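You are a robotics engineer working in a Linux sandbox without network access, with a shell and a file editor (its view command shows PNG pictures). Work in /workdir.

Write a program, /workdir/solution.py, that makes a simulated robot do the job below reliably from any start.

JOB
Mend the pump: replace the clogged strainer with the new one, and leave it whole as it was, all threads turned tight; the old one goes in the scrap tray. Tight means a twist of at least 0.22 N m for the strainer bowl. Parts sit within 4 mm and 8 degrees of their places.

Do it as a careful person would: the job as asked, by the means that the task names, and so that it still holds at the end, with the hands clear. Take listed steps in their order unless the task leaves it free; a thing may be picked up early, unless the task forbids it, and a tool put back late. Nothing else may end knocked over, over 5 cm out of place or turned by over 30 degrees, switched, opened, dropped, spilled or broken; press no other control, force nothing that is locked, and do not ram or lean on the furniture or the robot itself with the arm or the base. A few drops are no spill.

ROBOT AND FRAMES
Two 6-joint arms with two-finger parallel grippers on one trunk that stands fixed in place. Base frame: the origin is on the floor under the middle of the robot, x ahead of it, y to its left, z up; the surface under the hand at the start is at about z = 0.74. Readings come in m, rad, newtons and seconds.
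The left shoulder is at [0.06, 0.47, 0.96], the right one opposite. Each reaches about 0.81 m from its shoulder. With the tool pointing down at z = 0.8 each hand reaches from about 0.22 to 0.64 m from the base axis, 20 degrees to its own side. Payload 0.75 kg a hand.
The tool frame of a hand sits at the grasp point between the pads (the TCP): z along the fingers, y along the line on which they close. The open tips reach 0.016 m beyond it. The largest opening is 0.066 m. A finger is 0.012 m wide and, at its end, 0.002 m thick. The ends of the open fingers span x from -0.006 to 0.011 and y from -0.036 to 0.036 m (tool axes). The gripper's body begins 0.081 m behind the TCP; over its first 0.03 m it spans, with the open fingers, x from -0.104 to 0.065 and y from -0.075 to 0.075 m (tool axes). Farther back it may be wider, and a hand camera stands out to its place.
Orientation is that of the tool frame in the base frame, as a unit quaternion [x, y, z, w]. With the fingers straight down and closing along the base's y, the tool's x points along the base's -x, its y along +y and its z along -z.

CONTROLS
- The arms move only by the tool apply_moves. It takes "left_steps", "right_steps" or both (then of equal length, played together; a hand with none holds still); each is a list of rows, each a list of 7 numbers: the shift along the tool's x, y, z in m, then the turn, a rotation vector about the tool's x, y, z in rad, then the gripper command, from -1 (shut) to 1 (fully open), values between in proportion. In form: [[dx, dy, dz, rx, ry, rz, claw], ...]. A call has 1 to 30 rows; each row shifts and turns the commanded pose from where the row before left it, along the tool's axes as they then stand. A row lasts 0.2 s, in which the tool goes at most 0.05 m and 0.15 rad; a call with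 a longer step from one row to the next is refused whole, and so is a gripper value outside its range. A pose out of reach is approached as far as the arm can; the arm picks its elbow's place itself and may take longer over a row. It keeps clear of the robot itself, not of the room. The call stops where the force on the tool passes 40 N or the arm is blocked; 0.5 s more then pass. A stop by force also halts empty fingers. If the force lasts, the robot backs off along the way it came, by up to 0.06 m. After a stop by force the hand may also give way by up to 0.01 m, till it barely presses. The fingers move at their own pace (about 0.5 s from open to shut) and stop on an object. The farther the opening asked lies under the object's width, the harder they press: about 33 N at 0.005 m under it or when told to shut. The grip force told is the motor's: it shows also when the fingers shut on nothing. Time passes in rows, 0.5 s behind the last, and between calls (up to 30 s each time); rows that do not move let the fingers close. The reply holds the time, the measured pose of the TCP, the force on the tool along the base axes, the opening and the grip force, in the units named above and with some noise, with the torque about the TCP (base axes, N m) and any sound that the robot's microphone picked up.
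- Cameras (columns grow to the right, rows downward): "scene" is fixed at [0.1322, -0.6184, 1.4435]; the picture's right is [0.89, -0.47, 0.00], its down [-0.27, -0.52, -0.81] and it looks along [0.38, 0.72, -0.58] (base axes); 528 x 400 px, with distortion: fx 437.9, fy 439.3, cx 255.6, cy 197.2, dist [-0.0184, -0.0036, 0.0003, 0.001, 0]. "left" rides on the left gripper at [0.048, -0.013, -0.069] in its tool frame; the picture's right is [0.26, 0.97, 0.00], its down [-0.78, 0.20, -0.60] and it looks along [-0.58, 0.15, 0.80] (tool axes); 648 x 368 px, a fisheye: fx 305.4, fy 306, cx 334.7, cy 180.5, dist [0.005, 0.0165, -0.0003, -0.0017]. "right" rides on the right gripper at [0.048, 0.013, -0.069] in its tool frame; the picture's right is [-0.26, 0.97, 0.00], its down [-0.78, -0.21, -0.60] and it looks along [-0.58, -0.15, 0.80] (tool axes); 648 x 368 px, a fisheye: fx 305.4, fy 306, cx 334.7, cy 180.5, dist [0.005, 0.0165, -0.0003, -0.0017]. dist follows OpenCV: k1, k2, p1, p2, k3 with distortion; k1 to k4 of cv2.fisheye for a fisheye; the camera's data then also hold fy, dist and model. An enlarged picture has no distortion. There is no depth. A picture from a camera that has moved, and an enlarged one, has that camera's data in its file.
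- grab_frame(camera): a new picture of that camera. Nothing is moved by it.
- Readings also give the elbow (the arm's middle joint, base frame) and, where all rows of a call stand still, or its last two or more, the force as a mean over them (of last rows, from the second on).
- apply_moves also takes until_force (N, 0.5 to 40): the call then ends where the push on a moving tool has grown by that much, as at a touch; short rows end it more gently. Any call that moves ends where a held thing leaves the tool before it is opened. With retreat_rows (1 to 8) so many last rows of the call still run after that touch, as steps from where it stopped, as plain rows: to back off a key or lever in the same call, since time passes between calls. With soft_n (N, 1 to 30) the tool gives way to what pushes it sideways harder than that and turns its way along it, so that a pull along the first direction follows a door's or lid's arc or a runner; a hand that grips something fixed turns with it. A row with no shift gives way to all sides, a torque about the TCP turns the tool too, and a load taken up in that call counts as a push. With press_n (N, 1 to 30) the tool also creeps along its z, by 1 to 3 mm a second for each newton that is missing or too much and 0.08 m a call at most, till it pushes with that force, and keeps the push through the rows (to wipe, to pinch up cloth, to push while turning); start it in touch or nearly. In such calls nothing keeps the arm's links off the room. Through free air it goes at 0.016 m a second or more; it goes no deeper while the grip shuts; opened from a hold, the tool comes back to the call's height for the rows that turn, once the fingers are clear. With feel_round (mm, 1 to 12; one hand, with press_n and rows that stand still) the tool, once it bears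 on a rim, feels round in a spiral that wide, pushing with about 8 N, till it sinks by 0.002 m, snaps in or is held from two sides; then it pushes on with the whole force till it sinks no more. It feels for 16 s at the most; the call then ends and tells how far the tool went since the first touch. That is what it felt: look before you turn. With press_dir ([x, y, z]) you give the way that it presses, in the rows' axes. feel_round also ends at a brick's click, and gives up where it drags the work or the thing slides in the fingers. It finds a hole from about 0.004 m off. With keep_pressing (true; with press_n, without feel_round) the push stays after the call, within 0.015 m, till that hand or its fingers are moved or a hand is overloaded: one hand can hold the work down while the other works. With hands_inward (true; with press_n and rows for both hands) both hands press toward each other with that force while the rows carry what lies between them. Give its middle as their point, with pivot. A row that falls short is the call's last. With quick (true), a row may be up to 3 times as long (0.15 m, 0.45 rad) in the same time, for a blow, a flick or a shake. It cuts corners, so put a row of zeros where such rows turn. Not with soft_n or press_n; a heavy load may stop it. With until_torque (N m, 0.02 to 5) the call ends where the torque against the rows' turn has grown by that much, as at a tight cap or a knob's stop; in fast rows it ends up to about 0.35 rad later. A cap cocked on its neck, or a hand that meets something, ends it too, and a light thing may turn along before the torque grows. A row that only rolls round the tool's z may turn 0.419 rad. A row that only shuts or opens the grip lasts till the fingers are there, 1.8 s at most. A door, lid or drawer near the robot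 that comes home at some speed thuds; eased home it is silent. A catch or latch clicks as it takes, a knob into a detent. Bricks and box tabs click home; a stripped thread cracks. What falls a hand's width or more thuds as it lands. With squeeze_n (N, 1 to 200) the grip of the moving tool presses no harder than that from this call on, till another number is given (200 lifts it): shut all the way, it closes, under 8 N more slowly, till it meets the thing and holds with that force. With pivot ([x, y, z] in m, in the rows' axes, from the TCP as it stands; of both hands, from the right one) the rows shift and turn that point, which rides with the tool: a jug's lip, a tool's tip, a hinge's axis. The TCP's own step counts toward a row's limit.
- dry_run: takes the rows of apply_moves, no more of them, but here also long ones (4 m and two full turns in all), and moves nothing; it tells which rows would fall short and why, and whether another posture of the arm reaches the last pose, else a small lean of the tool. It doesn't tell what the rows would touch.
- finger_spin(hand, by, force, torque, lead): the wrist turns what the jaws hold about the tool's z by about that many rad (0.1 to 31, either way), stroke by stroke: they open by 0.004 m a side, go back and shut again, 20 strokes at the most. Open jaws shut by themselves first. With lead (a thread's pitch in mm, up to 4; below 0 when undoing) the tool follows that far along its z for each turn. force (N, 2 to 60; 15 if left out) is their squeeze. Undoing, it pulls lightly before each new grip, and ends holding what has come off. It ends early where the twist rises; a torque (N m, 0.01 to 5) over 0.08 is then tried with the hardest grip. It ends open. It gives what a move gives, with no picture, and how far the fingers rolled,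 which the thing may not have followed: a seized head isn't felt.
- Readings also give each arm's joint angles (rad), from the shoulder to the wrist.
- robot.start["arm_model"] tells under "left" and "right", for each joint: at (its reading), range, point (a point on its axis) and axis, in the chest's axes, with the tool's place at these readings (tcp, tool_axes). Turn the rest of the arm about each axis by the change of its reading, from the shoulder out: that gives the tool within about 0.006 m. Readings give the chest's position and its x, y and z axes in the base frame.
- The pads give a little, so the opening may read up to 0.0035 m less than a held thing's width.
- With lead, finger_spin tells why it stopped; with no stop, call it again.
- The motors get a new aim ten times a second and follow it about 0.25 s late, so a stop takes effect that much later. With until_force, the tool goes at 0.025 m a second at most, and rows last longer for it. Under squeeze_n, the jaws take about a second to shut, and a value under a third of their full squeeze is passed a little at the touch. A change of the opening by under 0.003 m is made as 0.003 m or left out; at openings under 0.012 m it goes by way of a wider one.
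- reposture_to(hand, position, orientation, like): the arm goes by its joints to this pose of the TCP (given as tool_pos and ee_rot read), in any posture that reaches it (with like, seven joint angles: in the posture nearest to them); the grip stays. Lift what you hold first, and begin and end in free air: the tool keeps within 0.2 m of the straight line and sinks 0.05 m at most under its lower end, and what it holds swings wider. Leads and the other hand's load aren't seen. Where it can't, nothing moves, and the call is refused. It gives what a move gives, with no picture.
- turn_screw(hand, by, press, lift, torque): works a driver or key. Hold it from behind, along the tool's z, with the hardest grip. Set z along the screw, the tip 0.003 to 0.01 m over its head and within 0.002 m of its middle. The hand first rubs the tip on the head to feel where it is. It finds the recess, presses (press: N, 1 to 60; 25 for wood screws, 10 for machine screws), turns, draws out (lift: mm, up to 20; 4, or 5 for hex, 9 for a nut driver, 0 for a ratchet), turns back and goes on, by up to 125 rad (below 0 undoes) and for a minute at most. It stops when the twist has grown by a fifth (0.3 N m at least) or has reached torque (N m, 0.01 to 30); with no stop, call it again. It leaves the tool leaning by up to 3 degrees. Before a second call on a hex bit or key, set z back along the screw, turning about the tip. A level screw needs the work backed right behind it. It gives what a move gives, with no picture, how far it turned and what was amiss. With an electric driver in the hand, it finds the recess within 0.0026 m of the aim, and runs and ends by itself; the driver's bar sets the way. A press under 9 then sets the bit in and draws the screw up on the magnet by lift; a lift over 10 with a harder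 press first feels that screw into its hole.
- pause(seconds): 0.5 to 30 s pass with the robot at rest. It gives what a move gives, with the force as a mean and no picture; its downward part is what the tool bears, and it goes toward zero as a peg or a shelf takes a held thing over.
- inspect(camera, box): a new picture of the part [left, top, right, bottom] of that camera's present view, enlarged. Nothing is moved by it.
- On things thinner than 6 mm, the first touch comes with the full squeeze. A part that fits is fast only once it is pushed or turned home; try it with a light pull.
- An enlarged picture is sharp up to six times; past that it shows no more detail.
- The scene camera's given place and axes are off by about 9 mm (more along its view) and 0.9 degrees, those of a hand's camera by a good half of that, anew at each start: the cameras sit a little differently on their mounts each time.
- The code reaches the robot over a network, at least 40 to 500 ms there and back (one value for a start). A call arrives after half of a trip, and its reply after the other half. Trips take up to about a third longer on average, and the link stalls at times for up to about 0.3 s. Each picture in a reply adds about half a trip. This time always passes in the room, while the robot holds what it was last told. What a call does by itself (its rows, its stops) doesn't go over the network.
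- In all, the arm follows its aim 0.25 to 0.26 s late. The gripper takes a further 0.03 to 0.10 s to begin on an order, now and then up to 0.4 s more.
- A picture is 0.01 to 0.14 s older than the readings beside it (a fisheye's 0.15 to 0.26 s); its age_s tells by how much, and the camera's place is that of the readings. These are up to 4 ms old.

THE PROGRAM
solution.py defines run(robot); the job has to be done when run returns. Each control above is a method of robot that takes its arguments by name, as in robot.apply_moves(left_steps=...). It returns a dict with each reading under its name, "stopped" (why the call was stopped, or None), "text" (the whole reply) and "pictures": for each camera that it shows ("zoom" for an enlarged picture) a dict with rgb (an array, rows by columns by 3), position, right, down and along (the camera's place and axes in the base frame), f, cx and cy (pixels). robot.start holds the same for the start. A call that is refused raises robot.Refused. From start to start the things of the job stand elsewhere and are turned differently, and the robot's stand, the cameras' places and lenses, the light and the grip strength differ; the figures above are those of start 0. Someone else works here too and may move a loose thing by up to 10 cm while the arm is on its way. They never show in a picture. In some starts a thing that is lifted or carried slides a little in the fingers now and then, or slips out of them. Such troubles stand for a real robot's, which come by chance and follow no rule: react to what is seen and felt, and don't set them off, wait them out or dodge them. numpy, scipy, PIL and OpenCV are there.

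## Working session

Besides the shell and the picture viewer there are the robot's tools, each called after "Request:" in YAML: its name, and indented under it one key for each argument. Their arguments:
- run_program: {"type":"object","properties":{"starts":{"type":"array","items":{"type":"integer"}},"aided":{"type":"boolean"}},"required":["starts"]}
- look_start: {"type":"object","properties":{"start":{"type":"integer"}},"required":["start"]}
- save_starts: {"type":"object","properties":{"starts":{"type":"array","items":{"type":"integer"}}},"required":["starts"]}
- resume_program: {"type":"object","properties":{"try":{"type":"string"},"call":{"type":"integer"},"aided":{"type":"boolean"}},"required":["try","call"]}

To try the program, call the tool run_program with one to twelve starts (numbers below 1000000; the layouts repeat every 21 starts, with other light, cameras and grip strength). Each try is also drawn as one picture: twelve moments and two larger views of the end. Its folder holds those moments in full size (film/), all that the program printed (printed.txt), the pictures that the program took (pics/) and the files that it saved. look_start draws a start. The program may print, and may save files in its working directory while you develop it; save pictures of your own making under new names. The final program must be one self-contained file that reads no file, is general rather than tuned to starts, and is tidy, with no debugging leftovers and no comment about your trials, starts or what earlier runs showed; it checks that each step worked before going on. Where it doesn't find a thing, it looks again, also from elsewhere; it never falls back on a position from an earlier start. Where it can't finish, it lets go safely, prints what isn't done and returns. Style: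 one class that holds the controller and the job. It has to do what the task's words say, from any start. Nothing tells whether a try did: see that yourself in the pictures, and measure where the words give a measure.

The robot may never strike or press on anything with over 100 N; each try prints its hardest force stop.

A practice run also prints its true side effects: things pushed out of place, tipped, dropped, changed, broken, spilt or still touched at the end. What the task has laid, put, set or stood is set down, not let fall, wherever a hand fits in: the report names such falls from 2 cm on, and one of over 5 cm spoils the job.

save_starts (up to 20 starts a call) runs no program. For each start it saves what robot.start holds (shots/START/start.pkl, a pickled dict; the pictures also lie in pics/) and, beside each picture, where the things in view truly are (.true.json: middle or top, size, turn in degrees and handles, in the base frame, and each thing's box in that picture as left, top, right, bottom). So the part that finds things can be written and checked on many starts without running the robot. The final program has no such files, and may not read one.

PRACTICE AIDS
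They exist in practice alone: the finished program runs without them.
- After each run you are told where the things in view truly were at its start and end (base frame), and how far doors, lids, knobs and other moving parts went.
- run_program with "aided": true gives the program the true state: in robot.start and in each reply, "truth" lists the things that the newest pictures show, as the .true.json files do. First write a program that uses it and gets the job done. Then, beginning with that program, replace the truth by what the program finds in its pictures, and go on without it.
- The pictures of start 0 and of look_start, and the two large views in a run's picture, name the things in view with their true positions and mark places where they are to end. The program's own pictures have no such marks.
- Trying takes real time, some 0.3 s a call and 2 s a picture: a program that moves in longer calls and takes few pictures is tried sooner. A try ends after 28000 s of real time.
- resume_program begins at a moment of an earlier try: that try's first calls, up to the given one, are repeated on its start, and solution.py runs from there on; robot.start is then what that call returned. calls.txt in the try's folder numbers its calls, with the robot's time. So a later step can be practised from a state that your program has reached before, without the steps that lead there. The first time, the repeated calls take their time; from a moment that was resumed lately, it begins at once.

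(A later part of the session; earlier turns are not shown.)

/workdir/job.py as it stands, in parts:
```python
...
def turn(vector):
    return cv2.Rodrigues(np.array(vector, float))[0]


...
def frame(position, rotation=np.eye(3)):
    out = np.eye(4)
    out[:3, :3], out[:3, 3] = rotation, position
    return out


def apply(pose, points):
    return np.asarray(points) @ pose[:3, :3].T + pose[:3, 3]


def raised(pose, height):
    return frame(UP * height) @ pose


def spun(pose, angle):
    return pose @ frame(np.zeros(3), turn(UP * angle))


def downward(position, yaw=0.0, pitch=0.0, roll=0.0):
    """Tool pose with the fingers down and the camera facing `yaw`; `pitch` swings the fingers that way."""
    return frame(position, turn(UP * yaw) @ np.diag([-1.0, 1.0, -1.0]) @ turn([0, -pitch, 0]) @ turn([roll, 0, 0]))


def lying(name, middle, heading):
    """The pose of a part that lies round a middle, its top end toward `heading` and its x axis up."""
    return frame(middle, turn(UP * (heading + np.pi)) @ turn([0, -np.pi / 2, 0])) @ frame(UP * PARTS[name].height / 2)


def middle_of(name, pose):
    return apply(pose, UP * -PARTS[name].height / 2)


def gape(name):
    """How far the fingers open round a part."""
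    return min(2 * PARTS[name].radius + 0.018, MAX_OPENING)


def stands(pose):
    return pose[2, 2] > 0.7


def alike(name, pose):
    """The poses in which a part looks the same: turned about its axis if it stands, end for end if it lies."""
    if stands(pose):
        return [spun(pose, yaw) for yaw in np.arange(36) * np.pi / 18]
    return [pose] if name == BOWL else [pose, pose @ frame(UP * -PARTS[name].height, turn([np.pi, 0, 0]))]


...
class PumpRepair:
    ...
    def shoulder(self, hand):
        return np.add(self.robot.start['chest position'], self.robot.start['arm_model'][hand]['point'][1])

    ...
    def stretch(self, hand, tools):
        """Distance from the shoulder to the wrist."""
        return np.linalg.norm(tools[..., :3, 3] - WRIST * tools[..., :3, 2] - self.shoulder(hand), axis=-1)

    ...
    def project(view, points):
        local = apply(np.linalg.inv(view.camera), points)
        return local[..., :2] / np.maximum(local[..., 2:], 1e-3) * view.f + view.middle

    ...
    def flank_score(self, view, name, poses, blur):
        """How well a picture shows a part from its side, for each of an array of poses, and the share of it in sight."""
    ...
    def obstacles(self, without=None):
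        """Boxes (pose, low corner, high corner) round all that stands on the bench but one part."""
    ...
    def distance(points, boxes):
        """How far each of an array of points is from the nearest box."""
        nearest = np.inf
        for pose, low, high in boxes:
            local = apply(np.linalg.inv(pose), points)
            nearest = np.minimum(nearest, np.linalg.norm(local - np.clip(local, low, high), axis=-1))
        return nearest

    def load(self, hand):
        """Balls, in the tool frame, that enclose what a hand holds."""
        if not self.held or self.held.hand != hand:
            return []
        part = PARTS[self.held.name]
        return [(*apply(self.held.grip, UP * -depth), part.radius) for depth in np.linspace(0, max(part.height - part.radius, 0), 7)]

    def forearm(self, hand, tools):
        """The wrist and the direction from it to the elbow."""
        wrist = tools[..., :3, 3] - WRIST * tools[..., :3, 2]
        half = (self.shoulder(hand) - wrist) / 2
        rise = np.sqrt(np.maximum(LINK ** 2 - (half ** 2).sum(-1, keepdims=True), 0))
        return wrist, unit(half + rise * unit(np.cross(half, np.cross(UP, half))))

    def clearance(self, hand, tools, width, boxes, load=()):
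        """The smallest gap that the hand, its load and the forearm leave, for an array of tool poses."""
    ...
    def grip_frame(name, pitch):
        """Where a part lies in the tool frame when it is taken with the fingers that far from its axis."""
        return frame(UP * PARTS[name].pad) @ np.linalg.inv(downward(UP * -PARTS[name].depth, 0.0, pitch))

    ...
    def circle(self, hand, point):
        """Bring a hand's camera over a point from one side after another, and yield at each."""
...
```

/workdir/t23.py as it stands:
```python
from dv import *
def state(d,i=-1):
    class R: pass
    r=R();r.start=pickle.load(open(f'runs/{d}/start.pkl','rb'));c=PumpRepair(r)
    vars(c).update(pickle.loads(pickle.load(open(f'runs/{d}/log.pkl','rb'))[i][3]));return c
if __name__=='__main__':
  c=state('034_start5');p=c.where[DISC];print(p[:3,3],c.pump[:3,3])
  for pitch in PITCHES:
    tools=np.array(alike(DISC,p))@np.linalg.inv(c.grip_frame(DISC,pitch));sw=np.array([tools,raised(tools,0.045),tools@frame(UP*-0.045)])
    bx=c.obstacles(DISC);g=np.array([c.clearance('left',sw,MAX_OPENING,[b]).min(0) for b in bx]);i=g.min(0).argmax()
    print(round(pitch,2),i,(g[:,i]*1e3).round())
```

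```bash
cd /workdir; grep -l "held thing left" runs/*/log.txt runs/*/printed.txt 2>/dev/null | head; for s in 0 4 7 3; do echo == $s; grep -E "INJECT|Setback|lying|pick |top (sealing|spring|bowl)|move_away" runs/043_start$s/log.txt | cut -c1-130 | awk '!/top .* 0\.[0-4]/' | head -42; done
```

```text
runs/028_start12/log.txt
runs/028_start6/log.txt
runs/037_start1/log.txt
runs/043_start3/log.txt
runs/022_start1/printed.txt
runs/027_start4/printed.txt
runs/028_start12/printed.txt
runs/028_start6/printed.txt
runs/037_start1/printed.txt
== 0
  INJECT drop sealing disc [0.488, 0.305, 0.925]
Setback: the sealing disc slipped out of the fingers.
    top sealing disc [510.31 304.34 752.  ] 0.70 n=2
  INJECT drop old strainer [0.474, 0.149, 0.918]
Setback: the old strainer slipped out of the fingers.
[250] t=629 pick old strainer right 0.0
[274] t=673 pick new strainer right 0.15
[301] t=736 pick new strainer left 0.0
  INJECT drop new strainer [0.402, 0.103, 0.882]
Setback: the new strainer slipped out of the fingers.
    lying new strainer 0.72 [469.72 -18.96 755.  ] head 26 ([0.468, -0.016, 0.755], 117.0, 90)
    lying new strainer 0.76 [469.72 -18.96 755.  ] head 28 ([0.468, -0.016, 0.755], 117.0, 90)
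    lying new strainer 0.85 [461.72 -17.96 755.  ] head 28 ([0.468, -0.016, 0.755], 117.0, 90)
    lying new strainer 0.84 [461.72 -17.96 755.  ] head 26 ([0.468, -0.016, 0.755], 117.0, 90)
[360] t=888 pick new strainer right -0.75
[388] t=972 pick new strainer left 0.0
    top sealing disc [509.31 304.34 752.  ] 0.82 n=1
Setback: neither hand can reach the sealing disc.
[425] t=1040 move_away bowl
    top bowl [431.52 312.4  869.  ] 0.75 n=1
[428] t=1045 pick bowl left 0.0
    top sealing disc [509.31 304.34 752.  ] 0.83 n=1
Setback: neither hand can reach the sealing disc.
[451] t=1084 move_away spring
    top spring [368.52 216.41 764.  ] 0.81 n=1
[454] t=1091 pick spring left 0.0
    top sealing disc [509.31 304.34 752.  ] 0.83 n=1
Setback: neither hand can reach the sealing disc.
    top sealing disc [509.31 304.34 752.  ] 0.83 n=1
Setback: neither hand can reach the sealing disc.
    top sealing disc [509.31 304.34 752.  ] 0.83 n=1
Setback: neither hand can reach the sealing disc.
    top sealing disc [509.31 304.34 752.  ] 0.82 n=1
Setback: neither hand can reach the sealing disc.
    top sealing disc [509.31 304.34 752.  ] 0.83 n=1
Setback: neither hand can reach the sealing disc.
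    top sealing disc [509.31 304.34 752.  ] 0.82 n=1
Setback: neither hand can reach the sealing disc.
    top sealing disc [509.31 304.34 752.  ] 0.83 n=1
[501] t=1166 pick sealing disc left 0.75
Setback: the sealing disc is not where it should be.
== 4
  INJECT drop bowl [0.38, 0.232, 0.83]
Setback: the bowl slipped out of the fingers.
    lying bowl 0.42 [415.8  200.21 765.5 ] head -17 ([0.419, 0.199, 0.774], 67.0, 82)
    lying bowl 0.41 [415.8  201.21 765.5 ] head 164 ([0.419, 0.199, 0.774], 67.0, 82)
    lying bowl 0.39 [309.8  232.21 765.5 ] head 162 ([0.419, 0.199, 0.774], 67.0, 82)
    lying bowl 0.42 [309.8  231.21 765.5 ] head 164 ([0.419, 0.199, 0.774], 67.0, 82)
[267] t=804 pick old strainer right 0.0
[293] t=881 pick new strainer left 0.0
    top sealing disc [303.12 151.46 752.  ] 0.83 n=1
[330] t=961 pick sealing disc left 0.0
    top spring [383.1  280.99 764.  ] 0.80 n=1
[360] t=1031 pick spring left 0.0
    lying bowl 0.44 [415.8  201.21 765.5 ] head -16 ([0.419, 0.2, 0.774], 66.0, 82)
    lying bowl 0.41 [415.8  200.21 765.5 ] head 164 ([0.419, 0.2, 0.774], 66.0, 82)
    lying bowl 0.39 [308.8  230.21 765.5 ] head 166 ([0.419, 0.2, 0.774], 66.0, 82)
    lying bowl 0.43 [309.8  232.21 765.5 ] head 164 ([0.419, 0.2, 0.774], 66.0, 82)
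Setback: neither hand can reach the bowl.
    lying bowl 0.45 [413.8  197.21 765.5 ] head -19 ([0.419, 0.2, 0.774], 66.0, 82)
    lying bowl 0.39 [415.8  201.21 765.5 ] head 164 ([0.419, 0.2, 0.774], 66.0, 82)
    lying bowl 0.39 [308.8  230.21 765.5 ] head 166 ([0.419, 0.2, 0.774], 66.0, 82)
    lying bowl 0.43 [309.8  232.21 765.5 ] head 164 ([0.419, 0.2, 0.774], 66.0, 82)
Setback: neither hand can reach the bowl.
    lying bowl 0.43 [412.8  200.21 765.5 ] head 162 ([0.419, 0.2, 0.774], 66.0, 82)
    lying bowl 0.42 [415.8  199.21 765.5 ] head 162 ([0.419, 0.2, 0.774], 66.0, 82)
    lying bowl 0.40 [309.8  234.21 765.5 ] head 162 ([0.419, 0.2, 0.774], 66.0, 82)
    lying bowl 0.42 [310.8  233.21 765.5 ] head 162 ([0.419, 0.2, 0.774], 66.0, 82)
Setback: neither hand can reach the bowl.
    lying bowl 0.44 [414.8  199.21 765.5 ] head -17 ([0.419, 0.2, 0.774], 66.0, 82)
    lying bowl 0.43 [415.8  200.21 765.5 ] head 164 ([0.419, 0.2, 0.774], 66.0, 82)
[518] t=1550 pick bowl left -1.5707963267948966
Setback: the bowl is not where it should be.
    lying bowl 0.45 [415.8  199.21 765.5 ] head -17 ([0.419, 0.2, 0.774], 66.0, 82)
    lying bowl 0.41 [415.8  200.21 765.5 ] head 163 ([0.419, 0.2, 0.774], 66.0, 82)
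    lying bowl 0.45 [415.8  201.21 765.5 ] head -16 ([0.419, 0.2, 0.774], 66.0, 82)
    lying bowl 0.42 [415.8  200.21 765.5 ] head 163 ([0.419, 0.2, 0.774], 66.0, 82)
    lying bowl 0.21 [417.8  256.21 765.5 ] head 158 ([0.419, 0.2, 0.774], 66.0, 82)
    lying bowl 0.31 [380.8  144.21 765.5 ] head -107 ([0.419, 0.2, 0.774], 66.0, 82)
    lying bowl 0.31 [373.8  162.21 765.5 ] head -99 ([0.419, 0.2, 0.774], 66.0, 82)
    lying bowl 0.22 [463.8  240.21 765.5 ] head 84 ([0.419, 0.2, 0.774], 66.0, 82)
Setback: the bowl is not to be seen.
    lying bowl 0.49 [415.8  199.21 765.5 ] head -17 ([0.419, 0.2, 0.774], 66.0, 82)
    lying bowl 0.42 [415.8  199.21 765.5 ] head 162 ([0.419, 0.2, 0.774], 66.0, 82)
== 7
  INJECT drop bowl [0.425, 0.065, 0.908]
Setback: the bowl slipped out of the fingers.
    lying bowl 0.73 [497.45 -80.96 765.5 ] head 45 ([0.489, -0.081, 0.766], -45.0, 90)
    lying bowl 0.77 [497.45 -81.96 765.5 ] head 45 ([0.489, -0.081, 0.766], -45.0, 90)
  INJECT drop spring [0.411, 0.097, 0.93]
Setback: the spring slipped out of the fingers.
    top spring [400.27 103.06 764.  ] 0.78 n=2
  INJECT drop sealing disc [0.351, 0.008, 0.952]
Setback: the sealing disc slipped out of the fingers.
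    top sealing disc [371.63  54.37 752.  ] 0.85 n=2
[236] t=656 pick old strainer right 0.3
[262] t=721 pick new strainer left 0.0
    top sealing disc [370.63  55.37 752.  ] 0.85 n=1
[294] t=781 pick sealing disc left 0.0
    top spring [400.27 104.06 764.  ] 0.80 n=1
Setback: neither hand can reach the spring.
    top spring [399.27 104.06 764.  ] 0.78 n=1
Setback: neither hand can reach the spring.
    top spring [340.27 151.06 764.  ] 0.51 n=1
    top spring [400.27 104.06 764.  ] 0.53 n=3
    lying spring 0.40 [516.27  27.06 751.8 ] head 39 ([0.393, 0.103, 0.752], -67.0, 0)
    lying spring 0.39 [517.27  27.06 751.8 ] head 41 ([0.393, 0.103, 0.752], -67.0, 0)
    top spring [351.27 151.06 764.  ] 0.51 n=1
    lying spring 0.31 [403.27 105.06 751.8 ] head 133 ([0.393, 0.103, 0.752], -67.0, 0)
    lying spring 0.26 [399.27 102.06 751.8 ] head 144 ([0.393, 0.103, 0.752], -67.0, 0)
    lying spring 0.17 [459.27 170.06 751.8 ] head 148 ([0.393, 0.103, 0.752], -67.0, 0)
    lying spring 0.49 [551.27  25.06 751.8 ] head 142 ([0.393, 0.103, 0.752], -67.0, 0)
    lying spring 0.23 [550.27  24.06 751.8 ] head 54 ([0.393, 0.103, 0.752], -67.0, 0)
    lying spring 0.50 [402.27 103.06 751.8 ] head 56 ([0.393, 0.103, 0.752], -67.0, 0)
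    lying spring 0.27 [402.27 101.06 751.8 ] head 37 ([0.393, 0.103, 0.752], -67.0, 0)
Setback: the spring is not to be seen.
    top spring [400.27 104.06 764.  ] 0.78 n=1
Setback: neither hand can reach the spring.
    top spring [389.27 105.06 764.  ] 0.79 n=1
[431] t=1138 pick spring right 0.6
    top spring [298.75  67.98 764.  ] 0.78 n=1
[460] t=1211 pick spring left 0.0
Setback: the spring is not where it should be.
    top spring [245.75  91.98 764.  ] 0.80 n=2
    top spring [245.75  91.98 764.  ] 0.80 n=1
[474] t=1236 pick spring left 0.45
    top spring [431.59  61.39 764.  ] 0.75 n=1
== 3
  INJECT drop spring [0.317, 0.165, 0.833]
Setback: the spring slipped out of the fingers.
    top spring [411.62  59.   764.  ] 0.51 n=2
    lying spring 0.40 [309.62 187.   751.8 ] head 15 ([0.31, 0.187, 0.752], -159.0, 90)
    lying spring 0.58 [309.62 188.   751.8 ] head 113 ([0.31, 0.187, 0.752], -159.0, 90)
[241] t=711 pick old strainer right 0.0
[264] t=764 pick new strainer right 0.15
[294] t=850 pick new strainer left 0.0
    top sealing disc [365.04 358.93 752.  ] 0.80 n=1
[332] t=938 pick sealing disc left 0.0
    top spring [410.62 112.   764.  ] 0.51 n=1
    lying spring 0.42 [309.62 185.   751.8 ] head 17 ([0.31, 0.187, 0.752], -159.0, 90)
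    lying spring 0.61 [309.62 188.   751.8 ] head 112 ([0.31, 0.187, 0.752], -159.0, 90)
Setback: neither hand can reach the spring.
[379] t=1056 move_away bowl
    top bowl [382.02 250.16 869.  ] 0.67 n=1
[382] t=1064 pick bowl left 0.0
    top spring [410.62 112.   764.  ] 0.51 n=1
    lying spring 0.39 [309.62 184.   751.8 ] head 20 ([0.31, 0.187, 0.752], -159.0, 90)
    lying spring 0.59 [309.62 188.   751.8 ] head 112 ([0.31, 0.187, 0.752], -159.0, 90)
[420] t=1154 pick spring left -1.5707963267948966
Setback: the spring is not where it should be.
    lying spring 0.42 [363.  396.  751.8] head 158 ([0.364, 0.393, 0.752], -28.0, 90)
    lying spring 0.57 [364.  394.  751.8] head 60 ([0.364, 0.393, 0.752], -28.0, 90)
    lying spring 0.43 [363.  395.  751.8] head 163 ([0.364, 0.393, 0.752], -28.0, 90)
    lying spring 0.59 [364.  394.  751.8] head 60 ([0.364, 0.393, 0.752], -28.0, 90)
[480] t=1319 pick spring left -0.75
Setback: the spring slipped out of the fingers.
    top spring [388.83 423.9  764.  ] 0.80 n=2
    top spring [388.83 424.9  764.  ] 0.81 n=1
[506] t=1388 pick spring left 0.0
    top bowl [380.98 276.08 869.  ] 0.65 n=1
[534] t=1455 pick bowl left 0.0
```

```bash
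cd /workdir && for f in runs/028_start12/log.txt runs/028_start6/log.txt runs/043_start3/log.txt runs/022_start1/printed.txt runs/027_start4/printed.txt; do echo == $f; grep -B5 -A3 "held thing left" $f | cut -c1-150; done; python3 - <<'E'
import cv2,numpy as np
ims=[cv2.imread(f'/workdir/runs/043_start{s}/film.png')[600:1000,56:584] for s in (0,2,4,7)]
cv2.imwrite('/workdir/pics/a.png',np.vstack([np.hstack(ims[:2]),np.hstack(ims[2:])]))
E
```

```text
== runs/028_start12/log.txt
[371] t=904 locate bowl left
    top bowl [429.26 312.35 869.  ] 0.70 n=1
[375] t=913 pick bowl left 0.0
    fit#30 bowl q=0.94 c=0.97 d=[-0.2  0.3  1.5] [-0.  0.] true[0.2 1.7 1.5] tilt 0
      move err [-3.56 -0.1   0.85] F=[0.0, 0.8, -0.2]
  !! call 384 t=930.9 apply_moves stopped in row 9 (left hand): the held thing left the tool; the commanded pose is now the measured one
Trying again: the bowl slipped out of the fingers.
[385] t=932 back_off 
[387] t=935 refit bowl
== runs/028_start6/log.txt
      move err [ 2.52 -2.3   6.07] F=[0.4, -0.2, 6.2]
    fit#8 sealing disc q=0.99 c=0.97 d=[2.1 1.7 2.1] [-0.  0.] true[ 3.  -0.8  2.1] tilt 0
[197] t=571 scrap old strainer
    fit#9 old strainer q=0.77 c=0.73 d=[ 0.8 -0.8 -0.3] [-0.  0.] true[3.9 0.4 1.4] tilt 0
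[204] t=594 put [0.288, -0.056, 0.81] bench
  !! call 205 t=597.7 apply_moves heard: thud, thud | stopped in row 11 (left hand): the held thing left the tool; the commanded pose is now the measu
Trying again: the old strainer slipped out of the fingers.
[206] t=599 back_off 
[208] t=603 scrap old strainer
== runs/043_start3/log.txt
      move err [-4.53  4.65  3.23] F=[-1.2, 7.8, 11.6]
      move err [-5.21  5.14  4.01] F=[-10.7, 6.2, 13.9]
      move err [-6.39  5.86  4.07] F=[-7.4, 8.7, 14.3]
      move err [-5.89  0.02 -2.71] F=[-0.9, -0.6, -2.2]
[492] t=1353 put [0.304, 0.184, 0.764] bench
  !! call 493 t=1355.7 apply_moves stopped in row 5 (left hand): the held thing left the tool; the commanded pose is now the measured one
Setback: the spring slipped out of the fingers.
[494] t=1357 recover 
[496] t=1360 locate spring
== runs/022_start1/printed.txt
      move err [ 0.8   0.35 -0.98] F=[-5.8, 3.6, -4.5]
      move err [ 0.24 -0.28 -1.74] F=[5.2, -3.0, -0.5]
      move err [ 1.92 -0.33  5.09] F=[0.6, 0.3, 1.2]
    fit#14 bowl q=0.95 c=0.97 d=[ 0.77 -0.17 -0.06] [ 1.84 -0.28] at [419.85 197.85 936.94] tilt [ 0.94 -0.51] true[-2.15 -1.15  1.94] tilt 2
[385] t=1073 screw_in 
  !! call 386 t=1079.2 apply_moves stopped=stopped in row 22 (left hand): the held thing left the tool; the commanded pose is now the measured one sto
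Trying again: the bowl slipped out of the fingers.
      move err [ 2.29  0.24 10.7 ] F=[-3.7, 3.0, -3.0]
[388] t=1083 refit bowl
== runs/027_start4/printed.txt
    fit#1 bowl q=1.00 c=0.97 d=[-1.2  0.8 -0.2] [-0.6  0. ] true[-0.7  1.   1.5] tilt 0
      move err [-3.23  1.1  -0.7 ] F=[-3.2, 2.0, -2.5]
    fit#2 bowl q=0.64 c=0.97 d=[-5.1 -1.   2.9] [-0. -0.] true[-1.5  1.5  2.9] tilt 0
[157] t=477 set_aside spring
    fit#3 spring q=0.85 c=0.80 d=[ 0.5  0.7 -3.2] [0. 0.] true[ 0.1  0.2 -1.1] tilt 0
  !! call 162 t=492.2 apply_moves stopped in row 1 (left hand): the held thing left the tool; the commanded pose is now the measured one
[164] t=496 put [0.368, 0.344, 0.764] bench
    fit#4 spring q=0.53 c=0.30 d=[ 1.6  0.3 -0.1] [0.6 0. ] true[ 1.1  1.1 -2.2] tilt 0
    fit#5 spring q=0.82 c=0.51 d=[-0.2 -1.1 -2.3] [-0. -0.] true[ 0.7  1.2 -2.3] tilt 0
```

View /workdir/pics/a.png

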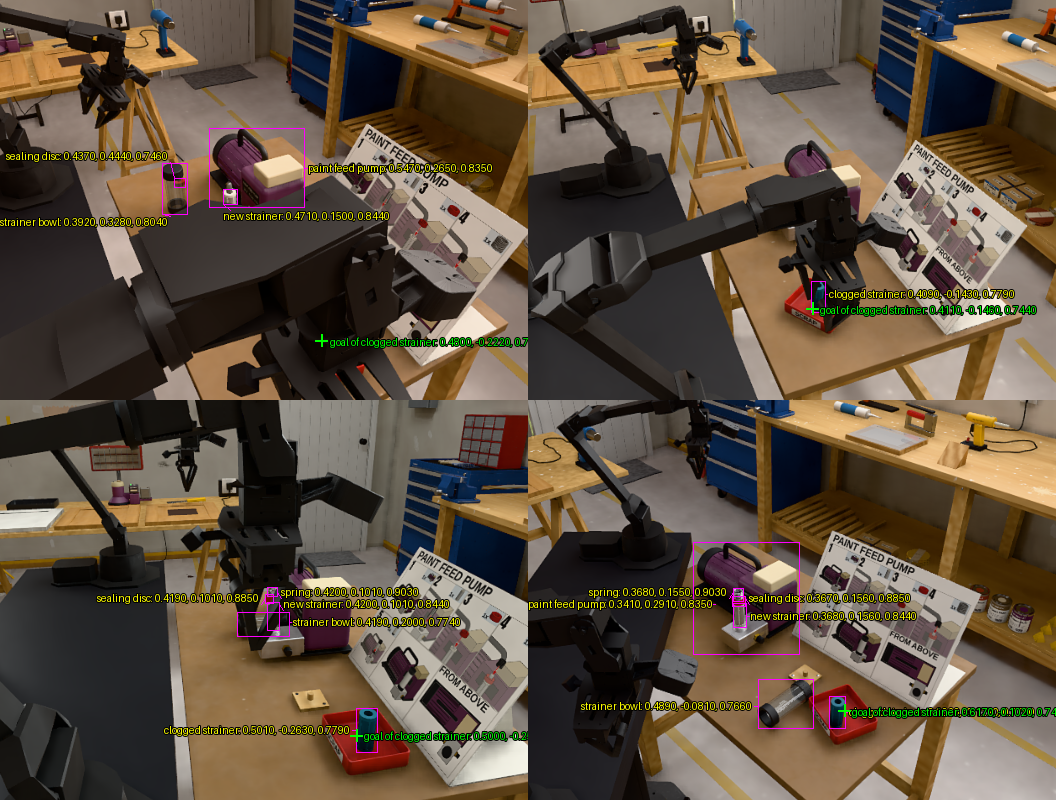

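```bash
cd /workdir && tail -3 runs/043_start2/calls.txt; tail -4 runs/043_start2/log.txt | cut -c1-150; tail -3 runs/043_start4/calls.txt; ls runs/043_start2/film | tail -5; tail -12 runs/043_start0/log.txt | cut -c1-170; cat > t25.py <<'E'
from t23 import *
def diag(d,name,i=-1,pitches=None):
  c=state(d,i);c.setbacks=0;p=c.where[name];print(d,middle_of(name,p),'local',apply(np.linalg.inv(c.pump),middle_of(name,p)),c.main)
  bx=c.obstacles(name)
  for hand in SIDE:
    for pitch in pitches or [-0.75,-np.pi/2]:
      tools=np.array(alike(name,p))@np.linalg.inv(c.grip_frame(name,pitch));sw=np.array([tools,raised(tools,0.045),tools@frame(UP*-0.045)])
      g=np.array([c.clearance(hand,sw,gape(name),[b]).min(0) for b in bx])
      wrist,direction=c.forearm(hand,sw);bend=np.arccos(-(direction*sw[...,:3,2]).sum(-1))
      heading=np.angle((tools[:,1,1]-1j*tools[:,0,1])/((wrist[0]-c.shoulder(hand))@[1,1j,0]))
      st=c.stretch(hand,sw).max(0)
      k=np.argsort(-g.min(0)+(st>REACH))[:2]
      print(' ',hand,round(pitch,2),'gap',(g.min(0)*1e3).round()[k],g.argmin(0)[k],'stretch',st[k],'bend',bend.min(0)[k],bend.max(0)[k],'head',heading[k])
if __name__=='__main__':
  diag('043_start7',BOWL);diag('043_start4',BOWL)
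  diag('043_start0',DISC,-8,[0.3,0.6,0.75,0.9,-0.3,-0.6])
E
python3 t25.py
```

```text
775 2211.2 s apply_moves
776 2217.9 s apply_moves
777 2219.0 s apply_moves
    top spring [448.9  170.34 764.  ] 0.44 n=3
    lying spring 0.30 [514.9  192.34 751.8 ] head 95 ([0.428, 1.494, 0.012], 21.0, 90)
Setback: the spring is not to be seen.
Not done: refit (spring), refit (bowl), tighten (bowl), check scrap (old strainer).
704 2195.5 s apply_moves
705 2202.4 s apply_moves
706 2206.9 s apply_moves
07_969s.png
08_1220s.png
09_1513s.png
10_1874s.png
11_2219s.png
    fit#37 sealing disc q=0.99 c=0.97 d=[ 0.3 -1.1  0.8] [0. 0.] true[ 6.3 -3.1  0.8] tilt 0
      move err [-3.43  0.04  3.22] F=[-6.9, 3.5, 1.5]
      move err [-1.62  1.86  5.11] F=[-4.1, 0.2, 5.8]
      move err [-1.6   1.12  6.49] F=[-3.9, 0.0, 5.9]
      move err [-1.75  1.48  6.66] F=[-4.9, 1.0, 7.0]
[512] t=1192 put [0.448, 0.44, 0.752] bench
    fit#38 sealing disc q=1.00 c=0.00 d=[-0.7  0.2  0.4] [0.2 0.1] true[ 7.9 -0.9 -0.2] tilt 0
      move err [-3.73  1.64  3.41] F=[0.6, -1.1, -2.1]
    fit#39 sealing disc q=0.33 c=0.64 d=[-2.9  2.  -7.3] [-0.  0.] true[ 8.5 -1.5 -4.9] tilt 0
Setback: the sealing disc is not where it should be.
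  !! call 531 t=1241.8 apply_moves left hand out of reach, approached as far as the arm can: row 1 (row 1: joint 4, 6 at its end (1 is at the shoulder); short by 0.004 m 
Not done: refit (sealing disc), refit (spring), refit (bowl), tighten (bowl), check scrap (old strainer).
043_start7 [ 0.49 -0.08  0.77] local [-0.09 -0.25  0.03] left
  left -0.75 gap [-37.] [4] stretch [0.7] bend [1.63] [1.69] head [-1.72]
  left -1.57 gap [-3.] [9] stretch [0.69] bend [1.58] [1.64] head [-1.51]
  right -0.75 gap [-7.] [9] stretch [0.81] bend [2.32] [2.37] head [-3.1]
  right -1.57 gap [-3.] [9] stretch [0.63] bend [1.58] [1.65] head [-3.1]
043_start4 [0.42 0.2  0.77] local [-0.01  0.1   0.03] left
  left -0.75 gap [-1.] [0] stretch [0.28] bend [0.53] [0.62] head [0.63]
  left -1.57 gap [4.] [3] stretch [0.4] bend [0.73] [0.85] head [0.41]
  right -0.75 gap [-1.] [0] stretch [0.75] bend [1.56] [1.62] head [-1.63]
  right -1.57 gap [4.] [3] stretch [0.75] bend [1.58] [1.64] head [-1.43]
043_start0 [0.51 0.3  0.75] local [0.03 0.16 0.  ] left
  left 0.3 gap [-28. -28.] [3 3] stretch [0.49 0.52] bend [0.97 1.18] [1.07 1.29] head [1.7 2.2]
  left 0.6 gap [-16. -18.] [12  3] stretch [0.45 0.48] bend [0.89 1.01] [0.97 1.1 ] head [1.48 1.65]
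  left 0.75 gap [ -7. -23.] [12 12] stretch [0.45 0.43] bend [0.97 0.83] [1.04 0.9 ] head [1.53 1.35]
  left 0.9 gap [-15. -16.] [12  6] stretch [0.43 0.46] bend [0.94 1.07] [1.   1.14] head [1.4  1.58]
  left -0.3 gap [-20. -20.] [3 3] stretch [0.45 0.43] bend [0.74 0.53] [0.84 0.63] head [-1.97  2.55]
  left -0.6 gap [-16. -22.] [12 12] stretch [0.45 0.4 ] bend [0.89 0.5 ] [0.97 0.55] head [-1.67  2.25]
  right 0.3 gap [-28. -28.] [3 3] stretch [0.83 0.85] bend [1.26 1.34] [1.32 1.39] head [0.19 0.75]
  right 0.6 gap [-16. -18.] [12  3] stretch [0.78 0.78] bend [0.94 0.92] [0.99 0.98] head [-0.2  0. ]
  right 0.75 gap [ -7. -23.] [12 12] stretch [0.76 0.76] bend [0.77 0.83] [0.82 0.88] head [-0.21 -0.41]
  right 0.9 gap [-15. -16.] [12  6] stretch [0.75 0.74] bend [0.68 0.59] [0.73 0.65] head [-0.42 -0.21]
  right -0.3 gap [-20. -20.] [3 3] stretch [0.84 0.92] bend [1.28 1.68] [1.33 1.73] head [2.77 1.16]
  right -0.6 gap [-16. -22.] [12 12] stretch [0.78 0.98] bend [0.94 1.87] [0.99 1.92] head [2.94 0.94]
```

```bash
cd /workdir && cat > t28.py <<'E'
from t23 import *
rng=np.random.default_rng(0)
def feas(c,name,pose,grips,bx):
    best=-1
    part=PARTS[name]
    for hand in SIDE:
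        tools=[]
        for pitch,depth,pad in grips:
            g=frame(UP*pad)@np.linalg.inv(downward(UP*-depth,0.0,pitch))
            P=alike(name,pose) if stands(pose) else [p if pitch<0 else spun(p,np.pi) for p in alike(name,pose)]
            tools+=[p@np.linalg.inv(g) for p in P]
        tools=np.array(tools);sw=np.array([tools,raised(tools,0.045),tools@frame(UP*-0.045)])
        wrist,direction=c.forearm(hand,sw);bend=np.arccos(-(direction*sw[...,:3,2]).sum(-1))
        heading=(tools[:,1,1]-1j*tools[:,0,1])/((wrist[0]-c.shoulder(hand))@[1,1j,0])
        gap=c.clearance(hand,sw,gape(name),bx).min(0)
        ok=((c.stretch(hand,sw)<REACH)&(bend>0.35)&(bend<2.1)).all(0)&(abs(np.angle(heading))<2.3)
        if ok.any(): best=max(best,gap[ok].max())
    return best
res={}
for d in ['043_start0','043_start3','043_start5','043_start7','040_start17','037_start19','037_start6']:
    c=state(d,6);c.where={};c.setbacks=0;c.fitted=[OLD];bx=c.obstacles()
    for name in (BOWL,NEW,SPRING,DISC):
        part=PARTS[name];n=0
        while n<40:
            xy=apply(c.pump,[-0.07,0.03,0])[:2]+rng.normal(0,[0.07,0.11]);h=rng.uniform(0,6.28)
            pose=lying(name,[*xy,c.table+part.radius],h) if name!=DISC else frame([*xy,c.table+part.height])
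            pts=apply(pose,[UP*-t for t in np.linspace(min(part.radius,part.height/2),max(part.height-part.radius,part.height/2),5)])
            if xy[0]<0.24 or (c.distance(pts,bx)<part.radius).any(): continue
            n+=1;D_,pad,H=part.depth,part.pad,part.height
            if name==DISC: sets={'S0':[(p,D_,pad) for p in PITCHES]}
            else:
                sets={'S0':[(-0.75,D_,pad),(-np.pi/2,D_,pad)]}
                sets['mirror']=sets['S0']+[(np.pi/2,D_,pad)]
                sets['mid']=[(-0.75,D_,pad)]+[(p,H/2,pad) for p in(-np.pi/2,np.pi/2)]
                sets['mid+tilt']=[(-0.75,D_,pad)]+[(s*p,H/2,pad) for p in(np.pi/2,1.1,2.04) for s in (1,-1)]
                sets['ends']=[(-0.75,D_,pad)]+[(s*p,dd,pad) for p in(np.pi/2,) for s in (1,-1) for dd in (D_,H-D_)]
                sets['top+tilt']=[(-0.75,D_,pad)]+[(s*p,D_,pad) for p in(np.pi/2,1.1,2.04) for s in (1,-1)]
                sets['ends+tilt']=[(-0.75,D_,pad)]+[(s*p,dd,pad) for p in(np.pi/2,1.1,2.04) for s in (1,-1) for dd in (D_,H-D_)]
            for k,g in sets.items(): res.setdefault((name,k),[]).append(feas(c,name,pose,g,bx))
for k,v in res.items(): v=np.array(v);print(k,[(v>t).mean().round(2) for t in (0.001,-0.003,-0.007,-0.012)])
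E
time python3 t28.py
```

```text
('bowl', 'S0') [np.float64(0.44), np.float64(0.47), np.float64(0.5), np.float64(0.54)]
('bowl', 'mirror') [np.float64(0.51), np.float64(0.54), np.float64(0.57), np.float64(0.64)]
('bowl', 'mid') [np.float64(0.7), np.float64(0.76), np.float64(0.8), np.float64(0.89)]
('bowl', 'mid+tilt') [np.float64(0.8), np.float64(0.85), np.float64(0.89), np.float64(0.94)]
('bowl', 'ends') [np.float64(0.81), np.float64(0.85), np.float64(0.88), np.float64(0.92)]
('bowl', 'top+tilt') [np.float64(0.68), np.float64(0.71), np.float64(0.75), np.float64(0.79)]
('bowl', 'ends+tilt') [np.float64(0.9), np.float64(0.91), np.float64(0.94), np.float64(0.98)]
('new strainer', 'S0') [np.float64(0.68), np.float64(0.73), np.float64(0.77), np.float64(0.82)]
('new strainer', 'mirror') [np.float64(0.75), np.float64(0.81), np.float64(0.85), np.float64(0.9)]
('new strainer', 'mid') [np.float64(0.69), np.float64(0.73), np.float64(0.77), np.float64(0.82)]
('new strainer', 'mid+tilt') [np.float64(0.75), np.float64(0.8), np.float64(0.84), np.float64(0.89)]
('new strainer', 'ends') [np.float64(0.75), np.float64(0.81), np.float64(0.85), np.float64(0.9)]
('new strainer', 'top+tilt') [np.float64(0.8), np.float64(0.86), np.float64(0.89), np.float64(0.93)]
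('new strainer', 'ends+tilt') [np.float64(0.8), np.float64(0.86), np.float64(0.89), np.float64(0.93)]
('spring', 'S0') [np.float64(0.64), np.float64(0.68), np.float64(0.73), np.float64(0.78)]
('spring', 'mirror') [np.float64(0.64), np.float64(0.68), np.float64(0.74), np.float64(0.79)]
('spring', 'mid') [np.float64(0.64), np.float64(0.68), np.float64(0.73), np.float64(0.78)]
('spring', 'mid+tilt') [np.float64(0.74), np.float64(0.78), np.float64(0.83), np.float64(0.86)]
('spring', 'ends') [np.float64(0.64), np.float64(0.68), np.float64(0.74), np.float64(0.79)]
('spring', 'top+tilt') [np.float64(0.74), np.float64(0.79), np.float64(0.83), np.float64(0.86)]
('spring', 'ends+tilt') [np.float64(0.74), np.float64(0.79), np.float64(0.83), np.float64(0.86)]
('sealing disc', 'S0') [np.float64(0.97), np.float64(0.98), np.float64(0.99), np.float64(1.0)]
real	0m19.780s
user	0m19.772s
sys	0m0.160s
```

```bash
cd /workdir && for s in 0 2 3 4 7; do echo == $s; grep -n '!!' runs/043_start$s/log.txt | grep -v "thud" | cut -c1-230 | head -4;  grep -n 'move err' runs/043_start$s/log.txt | awk -F'[][]' '{split($2,a," "); if (a[1]^2+a[2]^2+a[3]^2>400) print}' | head -3; done; python3 - <<'E'
import pickle
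s=pickle.load(open('/workdir/runs/043_start2/start.pkl','rb'));print(s['arm_model']['right']['range'])
import cv2,numpy as np
ims=[cv2.resize(cv2.imread(f),(528,400)) for f in ['/workdir/runs/043_start2/film/11_2219s.png','/workdir/runs/043_start4/film/11_2207s.png']]
cv2.imwrite('/workdir/pics/a.png',np.hstack(ims))
E
grep -n "Setback" -B3 -A3 runs/043_start2/log.txt | tail -30 | cut -c1-120
```

```text
== 0
169:  !! call 531 t=1241.8 apply_moves left hand out of reach, approached as far as the arm can: row 1 (row 1: joint 4, 6 at its end (1 is at the shoulder); short by 0.004 m and 0.017 rad)
== 2
== 3
139:  !! call 493 t=1355.7 apply_moves stopped in row 5 (left hand): the held thing left the tool; the commanded pose is now the measured one
== 4
== 7
[[-3.05433, 3.05433], [-1.81514, 1.22173], [0.0, 0.0], [0.03491, 3.10669], [-3.05433, 3.05433], [-1.8326, 2.19911], [-3.05433, 3.05433]]
--
125-    top spring [448.9  114.34 764.  ] 0.48 n=2
126-    top spring [448.9  114.34 764.  ] 0.50 n=3
127-    lying spring 0.22 [725.9  273.34 751.8 ] head -7 ([0.428, 1.494, 0.012], 21.0, 90)
128:Setback: the spring is not to be seen.
129-[550] t=1539 recover 
130-[551] t=1545 locate spring
131-    top spring [453.9  172.34 764.  ] 0.46 n=2
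--
146-    top spring [530.9  172.34 764.  ] 0.44 n=3
147-    lying spring 0.33 [515.9  193.34 751.8 ] head 93 ([0.428, 1.494, 0.012], 21.0, 90)
148-    lying spring 0.17 [514.9  199.34 751.8 ] head 178 ([0.428, 1.494, 0.012], 21.0, 90)
149:Setback: the spring is not to be seen.
150-[631] t=1781 recover 
151-[632] t=1783 locate spring
152-    top spring [453.9  116.34 764.  ] 0.44 n=2
--
166-    top spring [448.9  170.34 764.  ] 0.43 n=3
167-    lying spring 0.30 [490.9   80.34 751.8 ] head 176 ([0.428, 1.494, 0.012], 21.0, 90)
168-    lying spring 0.07 [493.9   79.34 751.8 ] head 5 ([0.428, 1.494, 0.012], 21.0, 90)
169:Setback: the spring is not to be seen.
170-[707] t=2006 recover 
171-[708] t=2009 locate spring
172-    top spring [454.9  121.34 764.  ] 0.45 n=2
--
185-    top spring [448.9  171.34 764.  ] 0.44 n=2
186-    top spring [448.9  170.34 764.  ] 0.44 n=3
187-    lying spring 0.30 [514.9  192.34 751.8 ] head 95 ([0.428, 1.494, 0.012], 21.0, 90)
188:Setback: the spring is not to be seen.
189-Not done: refit (spring), refit (bowl), tighten (bowl), check scrap (old strainer).
```

View /workdir/pics/a.png

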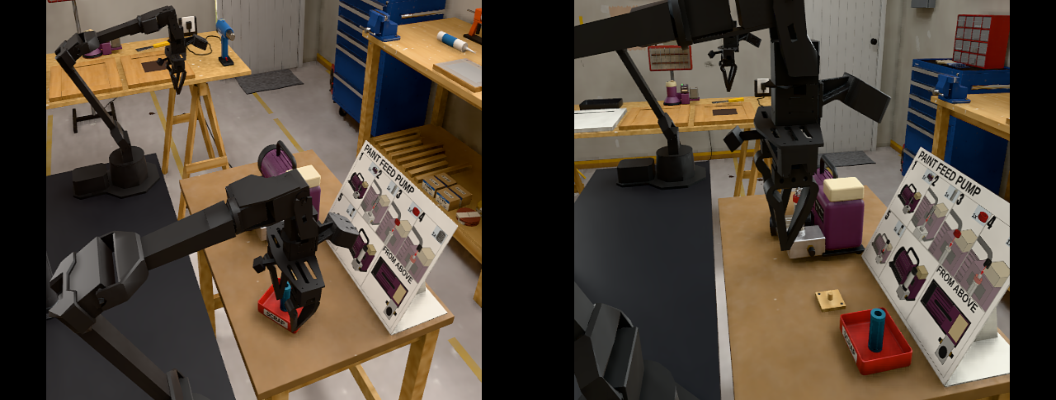

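```bash
cd /workdir && cat t24.py | head -12; cat > t29.py <<'E'
from t24 import *
import glob
ims=[]
for f in sorted(glob.glob('runs/0*/lie*.pkl')):
    views,name,point,reach,r,truth,st=pickle.load(open(f,'rb'))
    if name!=BOWL or reach>0.1 or r[1]<0.6: continue
    for v in views: v.rgb=cv2.imdecode(v.rgb,1);v.cache={}
    c=PumpRepair.__new__(PumpRepair);vars(c).update(st)
    p=r[0];q=p@frame(UP*-0.129,turn([np.pi,0,0]))
    P=np.array([q@frame(UP*d) for d in np.arange(-0.004,0.0045,0.001)])
    print(f,round(r[1],2),[c.flank_score(v,name,p[None],0.001)[0].round(2) for v in views],[c.flank_score(v,name,P,0.001)[0].max().round(2) for v in views])
    if len(ims)<9 and f.split('/')[1] not in [x[0] for x in ims]:
      for v in views:
        im=v.rgb.copy();cv2.circle(im,c.project(v,p[:3,3]).astype(int).tolist(),5,(0,255,0),-1);ims.append((f.split('/')[1],cv2.resize(im[...,::-1],(400,400))))
ims=[x[1] for x in ims];ims+=[ims[0]*0]*(-len(ims)%3)
cv2.imwrite('pics/a.png',np.vstack([np.hstack(ims[i:i+3]) for i in range(0,len(ims),3)]))
E
python3 t29.py
```

```text
from dv import *
import glob,time
def loadlie(f):
    vs,name,point,reach,r,truth,st=pickle.load(open(f,'rb'))
    for v in vs: v.rgb=cv2.imdecode(v.rgb,1)
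    c=PumpRepair.__new__(PumpRepair);vars(c).update(st);return c,vs,name,point,reach,r,truth
if __name__=='__main__':
  ims=[]
  for f in sorted(glob.glob('runs/036_start5/lie*.pkl')):
    c,vs,name,point,reach,r,truth=loadlie(f)
    if name!=SPRING: continue
    print(f,r[1],reach)
runs/036_start5/lie605.pkl 0.79 [array([0.79]), array([0.8]), array([0.78])] [np.float64(0.67), np.float64(0.65), np.float64(0.59)]
runs/036_start5/lie646.pkl 0.75 [array([0.76]), array([0.71]), array([0.8])] [np.float64(0.56), np.float64(0.56), np.float64(0.66)]
runs/043_start2/lie169.pkl 0.74 [array([0.74]), array([0.78]), array([0.7])] [np.float64(0.6), np.float64(0.63), np.float64(0.58)]
runs/043_start7/lie172.pkl 0.77 [array([0.79]), array([0.78]), array([0.74])] [np.float64(0.57), np.float64(0.57), np.float64(0.57)]
runs/043_start7/lie546.pkl 0.75 [array([0.78]), array([0.74]), array([0.73])] [np.float64(0.64), np.float64(0.7), np.float64(0.56)]
runs/043_start7/lie565.pkl 0.77 [array([0.8]), array([0.77]), array([0.72])] [np.float64(0.65), np.float64(0.69), np.float64(0.68)]
runs/043_start7/lie585.pkl 0.76 [array([0.75]), array([0.73]), array([0.79])] [np.float64(0.64), np.float64(0.62), np.float64(0.6)]
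runs/043_start7/lie605.pkl 0.76 [array([0.8]), array([0.74]), array([0.74])] [np.float64(0.64), np.float64(0.67), np.float64(0.58)]
runs/043_start7/lie624.pkl 0.77 [array([0.8]), array([0.75]), array([0.75])] [np.float64(0.65), np.float64(0.68), np.float64(0.67)]
runs/043_start7/lie644.pkl 0.75 [array([0.76]), array([0.71]), array([0.79])] [np.float64(0.65), np.float64(0.6), np.float64(0.61)]
runs/043_start7/lie664.pkl 0.73 [array([0.78]), array([0.76]), array([0.67])] [np.float64(0.62), np.float64(0.67), np.float64(0.56)]
```

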